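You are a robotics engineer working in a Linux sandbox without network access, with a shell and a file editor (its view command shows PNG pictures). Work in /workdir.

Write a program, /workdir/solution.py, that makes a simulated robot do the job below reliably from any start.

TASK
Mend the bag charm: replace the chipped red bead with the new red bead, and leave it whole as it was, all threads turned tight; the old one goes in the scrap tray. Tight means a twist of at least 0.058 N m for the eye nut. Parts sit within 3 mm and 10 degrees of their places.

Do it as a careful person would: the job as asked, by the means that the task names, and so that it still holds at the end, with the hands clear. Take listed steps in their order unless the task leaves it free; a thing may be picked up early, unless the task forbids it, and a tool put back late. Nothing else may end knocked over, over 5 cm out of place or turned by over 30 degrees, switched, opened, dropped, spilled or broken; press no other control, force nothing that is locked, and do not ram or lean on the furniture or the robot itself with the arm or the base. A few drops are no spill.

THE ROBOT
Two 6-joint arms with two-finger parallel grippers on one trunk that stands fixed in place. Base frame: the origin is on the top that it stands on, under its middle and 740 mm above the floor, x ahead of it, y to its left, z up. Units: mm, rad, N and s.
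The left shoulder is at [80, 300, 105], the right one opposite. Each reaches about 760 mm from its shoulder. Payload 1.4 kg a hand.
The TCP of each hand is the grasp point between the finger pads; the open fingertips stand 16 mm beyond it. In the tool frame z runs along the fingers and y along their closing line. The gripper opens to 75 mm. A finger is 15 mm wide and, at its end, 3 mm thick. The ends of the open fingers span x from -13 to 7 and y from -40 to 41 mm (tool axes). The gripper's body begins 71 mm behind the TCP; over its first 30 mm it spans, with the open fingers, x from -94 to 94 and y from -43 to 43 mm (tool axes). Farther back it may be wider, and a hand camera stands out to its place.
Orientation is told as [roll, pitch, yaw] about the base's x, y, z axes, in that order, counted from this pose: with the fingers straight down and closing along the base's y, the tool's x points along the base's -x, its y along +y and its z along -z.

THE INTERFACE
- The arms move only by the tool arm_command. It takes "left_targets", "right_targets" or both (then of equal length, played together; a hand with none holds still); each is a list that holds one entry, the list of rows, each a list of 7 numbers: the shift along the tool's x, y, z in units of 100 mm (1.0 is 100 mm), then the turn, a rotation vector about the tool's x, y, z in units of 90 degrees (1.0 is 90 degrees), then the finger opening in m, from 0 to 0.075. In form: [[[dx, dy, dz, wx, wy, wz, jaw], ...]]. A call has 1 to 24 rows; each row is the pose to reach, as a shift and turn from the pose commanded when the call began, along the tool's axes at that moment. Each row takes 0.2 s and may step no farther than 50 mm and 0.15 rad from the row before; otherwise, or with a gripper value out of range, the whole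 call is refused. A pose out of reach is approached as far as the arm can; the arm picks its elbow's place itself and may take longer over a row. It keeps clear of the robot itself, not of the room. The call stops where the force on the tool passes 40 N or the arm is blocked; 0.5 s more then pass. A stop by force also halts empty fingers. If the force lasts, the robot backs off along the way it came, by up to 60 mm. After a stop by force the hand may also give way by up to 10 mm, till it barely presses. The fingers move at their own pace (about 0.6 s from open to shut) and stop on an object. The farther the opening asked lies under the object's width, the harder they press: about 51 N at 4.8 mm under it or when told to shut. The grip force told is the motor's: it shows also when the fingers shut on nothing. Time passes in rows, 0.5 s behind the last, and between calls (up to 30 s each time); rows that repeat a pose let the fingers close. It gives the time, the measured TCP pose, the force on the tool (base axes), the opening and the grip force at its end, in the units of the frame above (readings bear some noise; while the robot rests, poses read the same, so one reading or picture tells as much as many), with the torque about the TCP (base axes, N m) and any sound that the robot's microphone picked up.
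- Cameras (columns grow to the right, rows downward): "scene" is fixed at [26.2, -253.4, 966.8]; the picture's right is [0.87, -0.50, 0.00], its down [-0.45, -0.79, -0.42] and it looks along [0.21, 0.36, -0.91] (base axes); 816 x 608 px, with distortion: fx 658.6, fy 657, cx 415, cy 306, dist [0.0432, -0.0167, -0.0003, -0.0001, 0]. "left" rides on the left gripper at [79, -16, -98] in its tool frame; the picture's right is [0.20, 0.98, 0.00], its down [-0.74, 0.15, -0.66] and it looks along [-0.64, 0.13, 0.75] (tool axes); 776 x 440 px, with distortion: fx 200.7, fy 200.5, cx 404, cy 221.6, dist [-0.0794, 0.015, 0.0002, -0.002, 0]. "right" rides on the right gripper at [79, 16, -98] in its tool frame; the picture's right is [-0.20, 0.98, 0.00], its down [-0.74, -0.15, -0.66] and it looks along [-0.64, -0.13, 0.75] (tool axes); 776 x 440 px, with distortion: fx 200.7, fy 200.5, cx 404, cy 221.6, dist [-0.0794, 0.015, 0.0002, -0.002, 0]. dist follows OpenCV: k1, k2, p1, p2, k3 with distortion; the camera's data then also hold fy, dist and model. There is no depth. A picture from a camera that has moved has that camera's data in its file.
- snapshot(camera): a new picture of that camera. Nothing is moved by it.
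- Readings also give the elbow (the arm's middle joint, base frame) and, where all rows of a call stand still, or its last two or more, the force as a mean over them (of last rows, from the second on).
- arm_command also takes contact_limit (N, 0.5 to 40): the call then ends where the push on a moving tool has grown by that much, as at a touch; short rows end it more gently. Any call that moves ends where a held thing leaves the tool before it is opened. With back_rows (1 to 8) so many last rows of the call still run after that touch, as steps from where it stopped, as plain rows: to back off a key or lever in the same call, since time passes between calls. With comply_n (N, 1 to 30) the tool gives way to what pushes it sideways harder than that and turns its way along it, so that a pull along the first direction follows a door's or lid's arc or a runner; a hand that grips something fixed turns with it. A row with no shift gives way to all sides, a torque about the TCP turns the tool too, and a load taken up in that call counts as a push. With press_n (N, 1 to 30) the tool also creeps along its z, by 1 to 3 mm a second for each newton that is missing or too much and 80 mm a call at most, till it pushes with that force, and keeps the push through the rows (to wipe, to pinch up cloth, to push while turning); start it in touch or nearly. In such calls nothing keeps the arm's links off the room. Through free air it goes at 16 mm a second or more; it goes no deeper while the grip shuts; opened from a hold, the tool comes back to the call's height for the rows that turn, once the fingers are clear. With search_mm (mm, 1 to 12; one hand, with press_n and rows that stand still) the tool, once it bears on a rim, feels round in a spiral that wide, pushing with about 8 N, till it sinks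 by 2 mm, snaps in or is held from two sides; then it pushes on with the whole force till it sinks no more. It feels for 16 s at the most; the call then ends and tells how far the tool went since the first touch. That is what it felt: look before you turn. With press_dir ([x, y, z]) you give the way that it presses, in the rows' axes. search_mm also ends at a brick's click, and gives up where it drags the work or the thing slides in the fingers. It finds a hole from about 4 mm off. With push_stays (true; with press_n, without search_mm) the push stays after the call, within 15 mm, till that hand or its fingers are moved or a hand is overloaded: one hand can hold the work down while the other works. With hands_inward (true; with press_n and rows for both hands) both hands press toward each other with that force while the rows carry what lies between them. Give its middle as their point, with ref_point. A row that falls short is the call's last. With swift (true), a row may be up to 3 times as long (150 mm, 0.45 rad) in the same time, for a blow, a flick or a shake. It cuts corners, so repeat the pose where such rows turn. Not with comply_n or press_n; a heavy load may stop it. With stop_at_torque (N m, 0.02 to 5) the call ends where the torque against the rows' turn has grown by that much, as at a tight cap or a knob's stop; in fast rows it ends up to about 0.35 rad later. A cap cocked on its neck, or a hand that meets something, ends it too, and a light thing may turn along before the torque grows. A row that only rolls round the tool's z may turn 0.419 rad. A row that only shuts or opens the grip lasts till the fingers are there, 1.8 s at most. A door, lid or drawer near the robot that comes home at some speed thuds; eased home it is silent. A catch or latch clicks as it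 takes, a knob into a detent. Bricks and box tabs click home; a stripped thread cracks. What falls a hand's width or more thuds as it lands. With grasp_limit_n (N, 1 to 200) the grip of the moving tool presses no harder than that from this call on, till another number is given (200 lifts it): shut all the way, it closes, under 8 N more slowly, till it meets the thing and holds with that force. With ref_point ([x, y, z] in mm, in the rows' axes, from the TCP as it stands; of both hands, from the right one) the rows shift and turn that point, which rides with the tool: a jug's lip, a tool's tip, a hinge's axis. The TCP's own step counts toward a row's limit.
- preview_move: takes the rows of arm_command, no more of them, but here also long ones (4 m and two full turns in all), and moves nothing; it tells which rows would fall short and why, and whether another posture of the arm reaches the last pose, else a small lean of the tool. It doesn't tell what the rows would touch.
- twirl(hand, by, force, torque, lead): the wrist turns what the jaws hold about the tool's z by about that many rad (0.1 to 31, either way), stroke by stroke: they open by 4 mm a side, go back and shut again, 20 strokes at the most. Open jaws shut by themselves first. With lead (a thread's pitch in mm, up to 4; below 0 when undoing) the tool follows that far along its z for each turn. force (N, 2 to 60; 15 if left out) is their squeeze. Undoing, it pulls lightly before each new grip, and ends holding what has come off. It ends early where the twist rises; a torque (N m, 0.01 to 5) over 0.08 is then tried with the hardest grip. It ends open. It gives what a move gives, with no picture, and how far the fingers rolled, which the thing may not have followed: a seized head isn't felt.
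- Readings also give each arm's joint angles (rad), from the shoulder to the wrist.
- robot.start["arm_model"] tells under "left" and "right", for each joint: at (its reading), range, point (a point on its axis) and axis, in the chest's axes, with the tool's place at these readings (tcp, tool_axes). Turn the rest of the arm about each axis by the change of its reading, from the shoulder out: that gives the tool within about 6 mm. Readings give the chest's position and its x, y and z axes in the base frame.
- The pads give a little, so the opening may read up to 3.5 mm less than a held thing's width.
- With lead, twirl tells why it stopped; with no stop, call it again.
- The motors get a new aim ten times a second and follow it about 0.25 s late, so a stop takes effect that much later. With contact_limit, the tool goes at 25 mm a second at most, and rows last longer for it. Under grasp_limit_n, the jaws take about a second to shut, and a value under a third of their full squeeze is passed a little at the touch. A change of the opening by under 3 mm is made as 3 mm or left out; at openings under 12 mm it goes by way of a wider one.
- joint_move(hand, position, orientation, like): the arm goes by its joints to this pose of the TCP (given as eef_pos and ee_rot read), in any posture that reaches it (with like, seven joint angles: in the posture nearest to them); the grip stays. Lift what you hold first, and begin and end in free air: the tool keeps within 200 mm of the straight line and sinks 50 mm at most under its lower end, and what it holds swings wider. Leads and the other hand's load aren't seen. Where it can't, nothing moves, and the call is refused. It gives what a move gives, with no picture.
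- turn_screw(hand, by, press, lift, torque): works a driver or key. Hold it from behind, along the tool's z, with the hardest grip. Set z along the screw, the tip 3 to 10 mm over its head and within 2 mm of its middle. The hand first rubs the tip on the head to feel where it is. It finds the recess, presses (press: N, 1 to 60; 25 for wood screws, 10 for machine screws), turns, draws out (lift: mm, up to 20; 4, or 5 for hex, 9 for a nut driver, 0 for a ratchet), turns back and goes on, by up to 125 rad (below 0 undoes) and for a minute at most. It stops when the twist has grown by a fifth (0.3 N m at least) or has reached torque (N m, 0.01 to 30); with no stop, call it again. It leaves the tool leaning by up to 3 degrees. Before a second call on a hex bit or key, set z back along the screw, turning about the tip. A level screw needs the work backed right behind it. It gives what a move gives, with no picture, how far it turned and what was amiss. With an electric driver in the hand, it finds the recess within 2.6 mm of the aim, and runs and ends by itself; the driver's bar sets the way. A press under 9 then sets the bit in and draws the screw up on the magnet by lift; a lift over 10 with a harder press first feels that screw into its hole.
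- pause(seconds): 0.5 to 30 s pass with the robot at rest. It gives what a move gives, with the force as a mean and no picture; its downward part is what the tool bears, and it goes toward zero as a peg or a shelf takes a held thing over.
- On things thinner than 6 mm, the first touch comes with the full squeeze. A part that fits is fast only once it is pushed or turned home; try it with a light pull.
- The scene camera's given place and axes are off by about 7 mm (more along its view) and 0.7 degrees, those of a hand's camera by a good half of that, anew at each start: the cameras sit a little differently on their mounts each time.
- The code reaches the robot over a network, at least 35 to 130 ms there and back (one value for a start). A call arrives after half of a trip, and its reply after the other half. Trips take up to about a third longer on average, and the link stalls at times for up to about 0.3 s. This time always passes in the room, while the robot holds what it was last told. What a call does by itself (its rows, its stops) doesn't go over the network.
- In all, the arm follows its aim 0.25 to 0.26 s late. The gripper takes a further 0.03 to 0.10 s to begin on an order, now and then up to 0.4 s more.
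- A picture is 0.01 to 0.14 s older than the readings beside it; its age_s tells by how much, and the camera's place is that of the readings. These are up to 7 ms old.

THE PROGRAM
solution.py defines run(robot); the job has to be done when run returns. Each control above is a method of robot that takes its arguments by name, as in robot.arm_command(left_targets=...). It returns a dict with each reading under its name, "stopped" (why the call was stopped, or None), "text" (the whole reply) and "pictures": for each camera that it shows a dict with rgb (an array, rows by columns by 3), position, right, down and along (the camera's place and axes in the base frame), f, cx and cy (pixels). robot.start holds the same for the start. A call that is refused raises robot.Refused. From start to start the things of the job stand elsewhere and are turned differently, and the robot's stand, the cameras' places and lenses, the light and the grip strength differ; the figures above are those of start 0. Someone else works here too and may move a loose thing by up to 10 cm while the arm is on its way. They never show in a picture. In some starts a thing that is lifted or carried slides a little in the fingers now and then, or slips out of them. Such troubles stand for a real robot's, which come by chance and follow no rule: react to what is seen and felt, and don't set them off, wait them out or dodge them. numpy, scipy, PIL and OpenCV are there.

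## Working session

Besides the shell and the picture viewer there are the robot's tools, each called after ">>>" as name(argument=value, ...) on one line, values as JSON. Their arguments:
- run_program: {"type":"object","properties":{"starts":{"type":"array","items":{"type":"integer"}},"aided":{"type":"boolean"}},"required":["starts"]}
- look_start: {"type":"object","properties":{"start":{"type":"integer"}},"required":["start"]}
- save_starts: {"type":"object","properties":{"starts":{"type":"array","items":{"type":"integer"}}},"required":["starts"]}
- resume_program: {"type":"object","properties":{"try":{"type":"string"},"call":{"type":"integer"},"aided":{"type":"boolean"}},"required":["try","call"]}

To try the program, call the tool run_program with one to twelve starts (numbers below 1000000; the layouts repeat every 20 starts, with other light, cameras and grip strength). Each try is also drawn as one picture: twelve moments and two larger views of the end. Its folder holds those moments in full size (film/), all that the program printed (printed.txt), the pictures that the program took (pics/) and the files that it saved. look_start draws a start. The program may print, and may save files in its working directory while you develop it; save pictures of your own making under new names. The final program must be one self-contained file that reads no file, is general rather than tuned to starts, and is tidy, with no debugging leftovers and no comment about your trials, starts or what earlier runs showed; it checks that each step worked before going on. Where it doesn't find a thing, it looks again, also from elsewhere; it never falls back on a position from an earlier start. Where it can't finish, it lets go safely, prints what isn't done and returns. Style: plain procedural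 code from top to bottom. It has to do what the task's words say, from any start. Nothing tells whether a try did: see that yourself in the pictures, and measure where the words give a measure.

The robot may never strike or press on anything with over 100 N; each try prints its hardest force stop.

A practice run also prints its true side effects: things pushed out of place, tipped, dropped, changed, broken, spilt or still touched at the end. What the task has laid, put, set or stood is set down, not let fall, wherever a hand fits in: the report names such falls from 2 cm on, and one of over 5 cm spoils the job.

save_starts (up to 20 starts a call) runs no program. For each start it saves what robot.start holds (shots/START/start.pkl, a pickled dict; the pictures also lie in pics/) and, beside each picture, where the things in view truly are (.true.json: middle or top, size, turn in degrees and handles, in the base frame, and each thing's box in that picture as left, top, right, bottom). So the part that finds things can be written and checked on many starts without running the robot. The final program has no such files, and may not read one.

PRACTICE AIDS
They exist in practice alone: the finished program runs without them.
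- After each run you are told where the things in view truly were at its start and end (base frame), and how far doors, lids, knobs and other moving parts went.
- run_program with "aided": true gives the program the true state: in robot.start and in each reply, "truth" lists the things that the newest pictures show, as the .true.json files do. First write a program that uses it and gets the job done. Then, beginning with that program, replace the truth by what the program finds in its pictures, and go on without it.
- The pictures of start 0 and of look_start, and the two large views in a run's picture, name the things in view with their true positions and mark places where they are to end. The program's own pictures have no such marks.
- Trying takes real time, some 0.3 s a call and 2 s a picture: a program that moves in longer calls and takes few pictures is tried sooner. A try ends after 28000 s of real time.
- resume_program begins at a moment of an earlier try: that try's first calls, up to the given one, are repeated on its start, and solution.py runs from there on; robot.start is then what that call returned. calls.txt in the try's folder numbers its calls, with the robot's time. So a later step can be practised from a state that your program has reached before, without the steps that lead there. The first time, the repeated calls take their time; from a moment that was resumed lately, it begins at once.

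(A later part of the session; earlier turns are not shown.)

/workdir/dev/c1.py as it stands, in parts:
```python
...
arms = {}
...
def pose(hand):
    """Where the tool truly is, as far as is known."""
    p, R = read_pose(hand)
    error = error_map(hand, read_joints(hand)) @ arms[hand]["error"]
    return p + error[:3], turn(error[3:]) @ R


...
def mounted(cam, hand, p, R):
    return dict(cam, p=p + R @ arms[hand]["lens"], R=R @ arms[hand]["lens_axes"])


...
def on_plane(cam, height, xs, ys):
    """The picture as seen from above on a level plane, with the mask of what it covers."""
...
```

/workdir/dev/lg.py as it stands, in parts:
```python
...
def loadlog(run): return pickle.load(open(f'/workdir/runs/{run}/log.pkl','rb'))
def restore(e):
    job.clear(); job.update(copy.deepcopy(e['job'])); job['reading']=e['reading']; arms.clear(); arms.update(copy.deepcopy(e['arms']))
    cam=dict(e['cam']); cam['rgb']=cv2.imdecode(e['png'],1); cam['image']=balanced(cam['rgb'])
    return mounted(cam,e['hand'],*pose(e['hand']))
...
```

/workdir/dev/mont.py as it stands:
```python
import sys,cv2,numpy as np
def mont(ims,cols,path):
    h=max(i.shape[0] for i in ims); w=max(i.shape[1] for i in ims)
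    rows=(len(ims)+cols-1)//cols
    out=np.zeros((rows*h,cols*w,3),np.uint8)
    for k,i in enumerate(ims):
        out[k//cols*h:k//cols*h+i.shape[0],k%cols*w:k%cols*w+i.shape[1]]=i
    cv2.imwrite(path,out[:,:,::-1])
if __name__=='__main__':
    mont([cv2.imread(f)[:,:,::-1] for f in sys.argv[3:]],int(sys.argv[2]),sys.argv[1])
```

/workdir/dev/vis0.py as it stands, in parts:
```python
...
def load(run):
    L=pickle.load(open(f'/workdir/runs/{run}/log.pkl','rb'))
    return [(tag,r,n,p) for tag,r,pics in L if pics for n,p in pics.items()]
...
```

View /tmp/a.png

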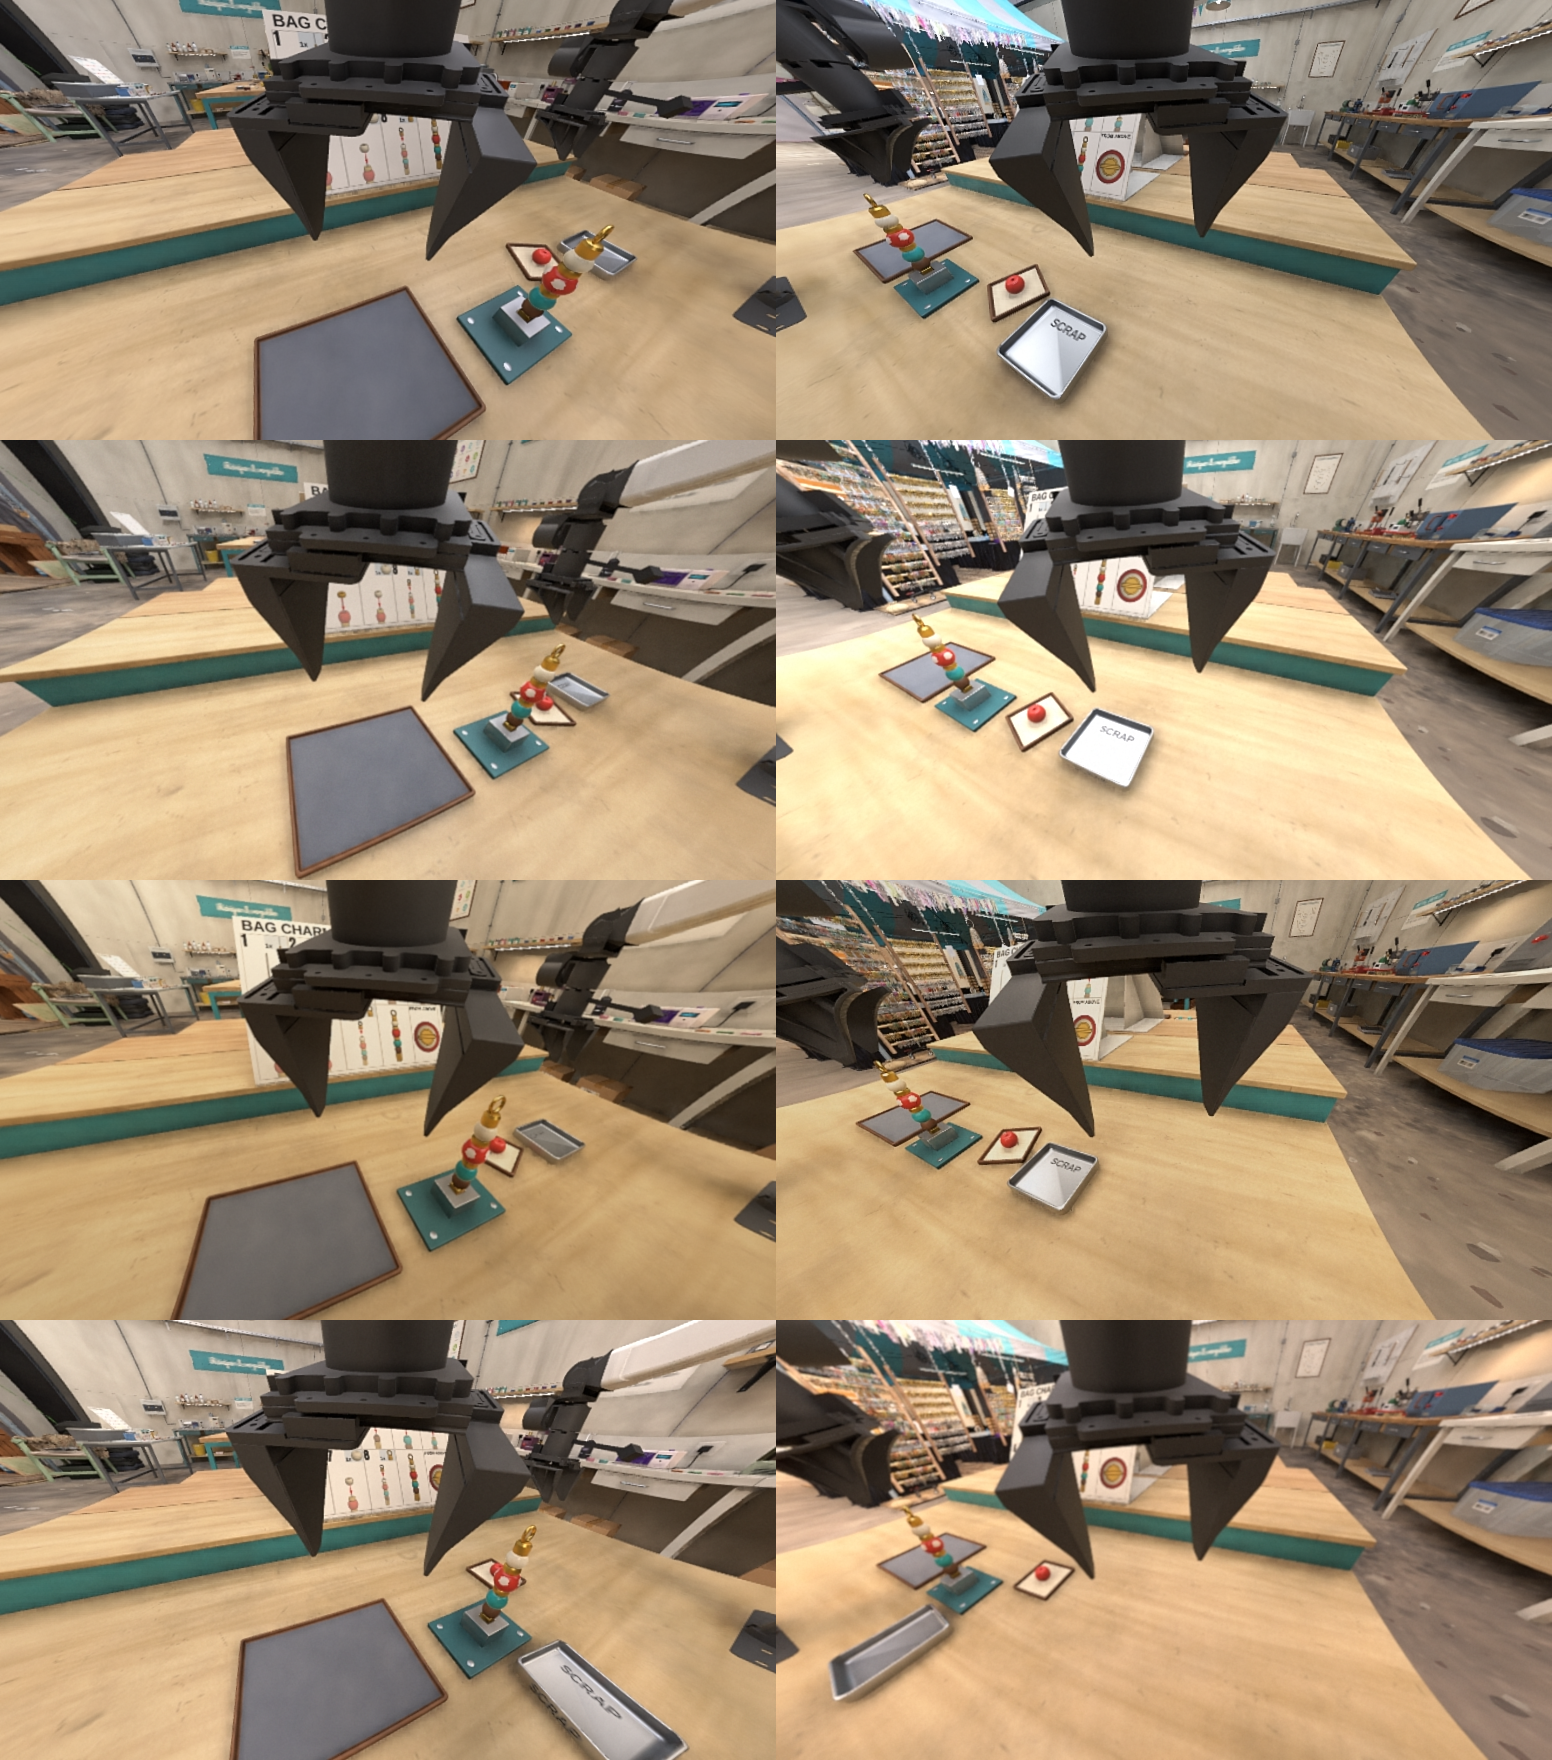

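```bash
cd /workdir/dev; python3 - <<'E'
import pickle
L=pickle.load(open('layouts.pkl','rb'))
for k,v in L.items():
    g=lambda n:(v[n].get('centre',v[n].get('top'))[:2],v[n]['size'],v[n]['yaw']) if n in v else None
    print(k,g('charm bar')[0] if g('charm bar') else None,g('scrap tray'),g('bead sorting tray'),g('new bead tray'), v.get('eye nut',{}).get('yaw'),[n for n in v if n not in L[0]])
E
cat > v2.py <<'E'
from lg import *
ims=[]
for s in (0,1,2,4,5,7):
    L=loadlog('017_start%d'%s)
    for e,f in ((L[1],L[2]),(L[3],L[4])):
        cam=restore(e); a=copy.deepcopy(f['arms']); arms[e['hand']]=a[e['hand']]
        cam=mounted(cam,e['hand'],*pose(e['hand']))
        xs,ys=np.arange(60,480,3.),np.arange(-420,480,3.)
        im,ins=on_plane(cam,8,xs,ys)
        r,g,b=im[...,0],im[...,1],im[...,2]; t=r+g+b+15
        grey=np.clip((r-b)/t*1500+40,0,255)
        ims.append(np.vstack([np.clip(im*ins[...,None],0,255),np.dstack([grey*ins]*3)]).astype(np.uint8))
mont(ims,4,'/tmp/a.png')
E
python3 v2.py
```

```text
0 [205.0, 100.0] ([230.0, -160.0], [100.0, 85.0, 18.0], -90.0) ([235.0, 295.0], [200.0, 150.0, 9.0], -90.0) ([263.0, -41.0], [80.0, 80.0, 9.0], -116.0) -90.0 []
1 [255.0, 50.0] ([280.0, -210.0], [100.0, 85.0, 18.0], -90.0) ([285.0, 245.0], [200.0, 150.0, 9.0], -90.0) ([304.0, -63.0], [80.0, 80.0, 9.0], -71.0) -90.0 []
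2 [255.0, 50.0] ([280.0, -210.0], [100.0, 85.0, 18.0], -90.0) ([285.0, 245.0], [200.0, 150.0, 9.0], -90.0) ([276.0, -85.0], [80.0, 80.0, 9.0], -112.0) -90.0 []
3 [255.0, 100.0] ([280.0, -160.0], [100.0, 85.0, 18.0], -90.0) ([285.0, 295.0], [200.0, 150.0, 9.0], -90.0) ([273.0, -17.0], [80.0, 80.0, 9.0], -89.0) -90.0 []
4 [255.0, 50.0] ([280.0, -210.0], [100.0, 85.0, 18.0], -90.0) ([285.0, 245.0], [200.0, 150.0, 9.0], -90.0) ([292.0, -76.0], [80.0, 80.0, 9.0], -83.0) -90.0 []
5 [255.0, 150.0] ([280.0, -110.0], [100.0, 85.0, 18.0], -90.0) ([285.0, 345.0], [200.0, 150.0, 9.0], -90.0) ([301.0, 12.0], [80.0, 80.0, 9.0], -66.0) -90.0 []
6 [205.0, 50.0] ([230.0, -210.0], [100.0, 85.0, 18.0], -90.0) ([235.0, 245.0], [200.0, 150.0, 9.0], -90.0) ([177.0, -81.0], [80.0, 80.0, 9.0], -123.0) -90.0 []
7 [255.0, 100.0] ([151.0, 65.0], [100.0, 85.0, 18.0], 173.0) ([285.0, 295.0], [200.0, 150.0, 9.0], -90.0) ([330.0, -32.0], [80.0, 80.0, 9.0], -88.0) -90.0 []
8 [255.0, 100.0] ([280.0, -160.0], [100.0, 85.0, 18.0], -90.0) ([285.0, 295.0], [200.0, 150.0, 9.0], -90.0) ([211.0, -25.0], [80.0, 80.0, 9.0], -107.0) -90.0 []
9 [255.0, 0.0] ([280.0, -260.0], [100.0, 85.0, 18.0], -90.0) ([285.0, 195.0], [200.0, 150.0, 9.0], -90.0) ([335.0, -138.0], [80.0, 80.0, 9.0], -97.0) -90.0 []
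10 [255.0, 150.0] ([280.0, -110.0], [100.0, 85.0, 18.0], -90.0) ([285.0, 345.0], [200.0, 150.0, 9.0], -90.0) ([208.0, 19.0], [80.0, 80.0, 9.0], -115.0) -90.0 []
11 [255.0, 50.0] ([280.0, -210.0], [100.0, 85.0, 18.0], -90.0) ([285.0, 245.0], [200.0, 150.0, 9.0], -90.0) ([215.0, -86.0], [80.0, 80.0, 9.0], -86.0) -90.0 []
12 [255.0, 50.0] ([280.0, -210.0], [100.0, 85.0, 18.0], -90.0) ([285.0, 245.0], [200.0, 150.0, 9.0], -90.0) ([329.0, -69.0], [80.0, 80.0, 9.0], -86.0) -90.0 []
13 [255.0, 0.0] ([280.0, -260.0], [100.0, 85.0, 18.0], -90.0) ([285.0, 195.0], [200.0, 150.0, 9.0], -90.0) ([308.0, -134.0], [80.0, 80.0, 9.0], -71.0) -90.0 []
14 [205.0, 100.0] ([230.0, -160.0], [100.0, 85.0, 18.0], -90.0) ([235.0, 295.0], [200.0, 150.0, 9.0], -90.0) ([208.0, -42.0], [80.0, 80.0, 9.0], -106.0) -90.0 []
15 None ([280.0, -160.0], [100.0, 85.0, 18.0], -90.0) ([285.0, 295.0], [200.0, 150.0, 9.0], -90.0) ([335.0, -26.0], [80.0, 80.0, 9.0], -106.0) -90.0 []
16 [255.0, 50.0] ([280.0, -210.0], [100.0, 85.0, 18.0], -90.0) ([285.0, 245.0], [200.0, 150.0, 9.0], -90.0) ([289.0, -72.0], [80.0, 80.0, 9.0], -71.0) -90.0 []
17 [255.0, 50.0] ([280.0, -210.0], [100.0, 85.0, 18.0], -90.0) ([285.0, 245.0], [200.0, 150.0, 9.0], -90.0) ([201.0, -84.0], [80.0, 80.0, 9.0], -83.0) -90.0 []
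18 [255.0, 50.0] ([280.0, -210.0], [100.0, 85.0, 18.0], -90.0) ([285.0, 245.0], [200.0, 150.0, 9.0], -90.0) ([332.0, -89.0], [80.0, 80.0, 9.0], -105.0) -90.0 []
19 [255.0, 0.0] ([280.0, -260.0], [100.0, 85.0, 18.0], -90.0) ([285.0, 195.0], [200.0, 150.0, 9.0], -90.0) ([282.0, -119.0], [80.0, 80.0, 9.0], -86.0) -90.0 []
```

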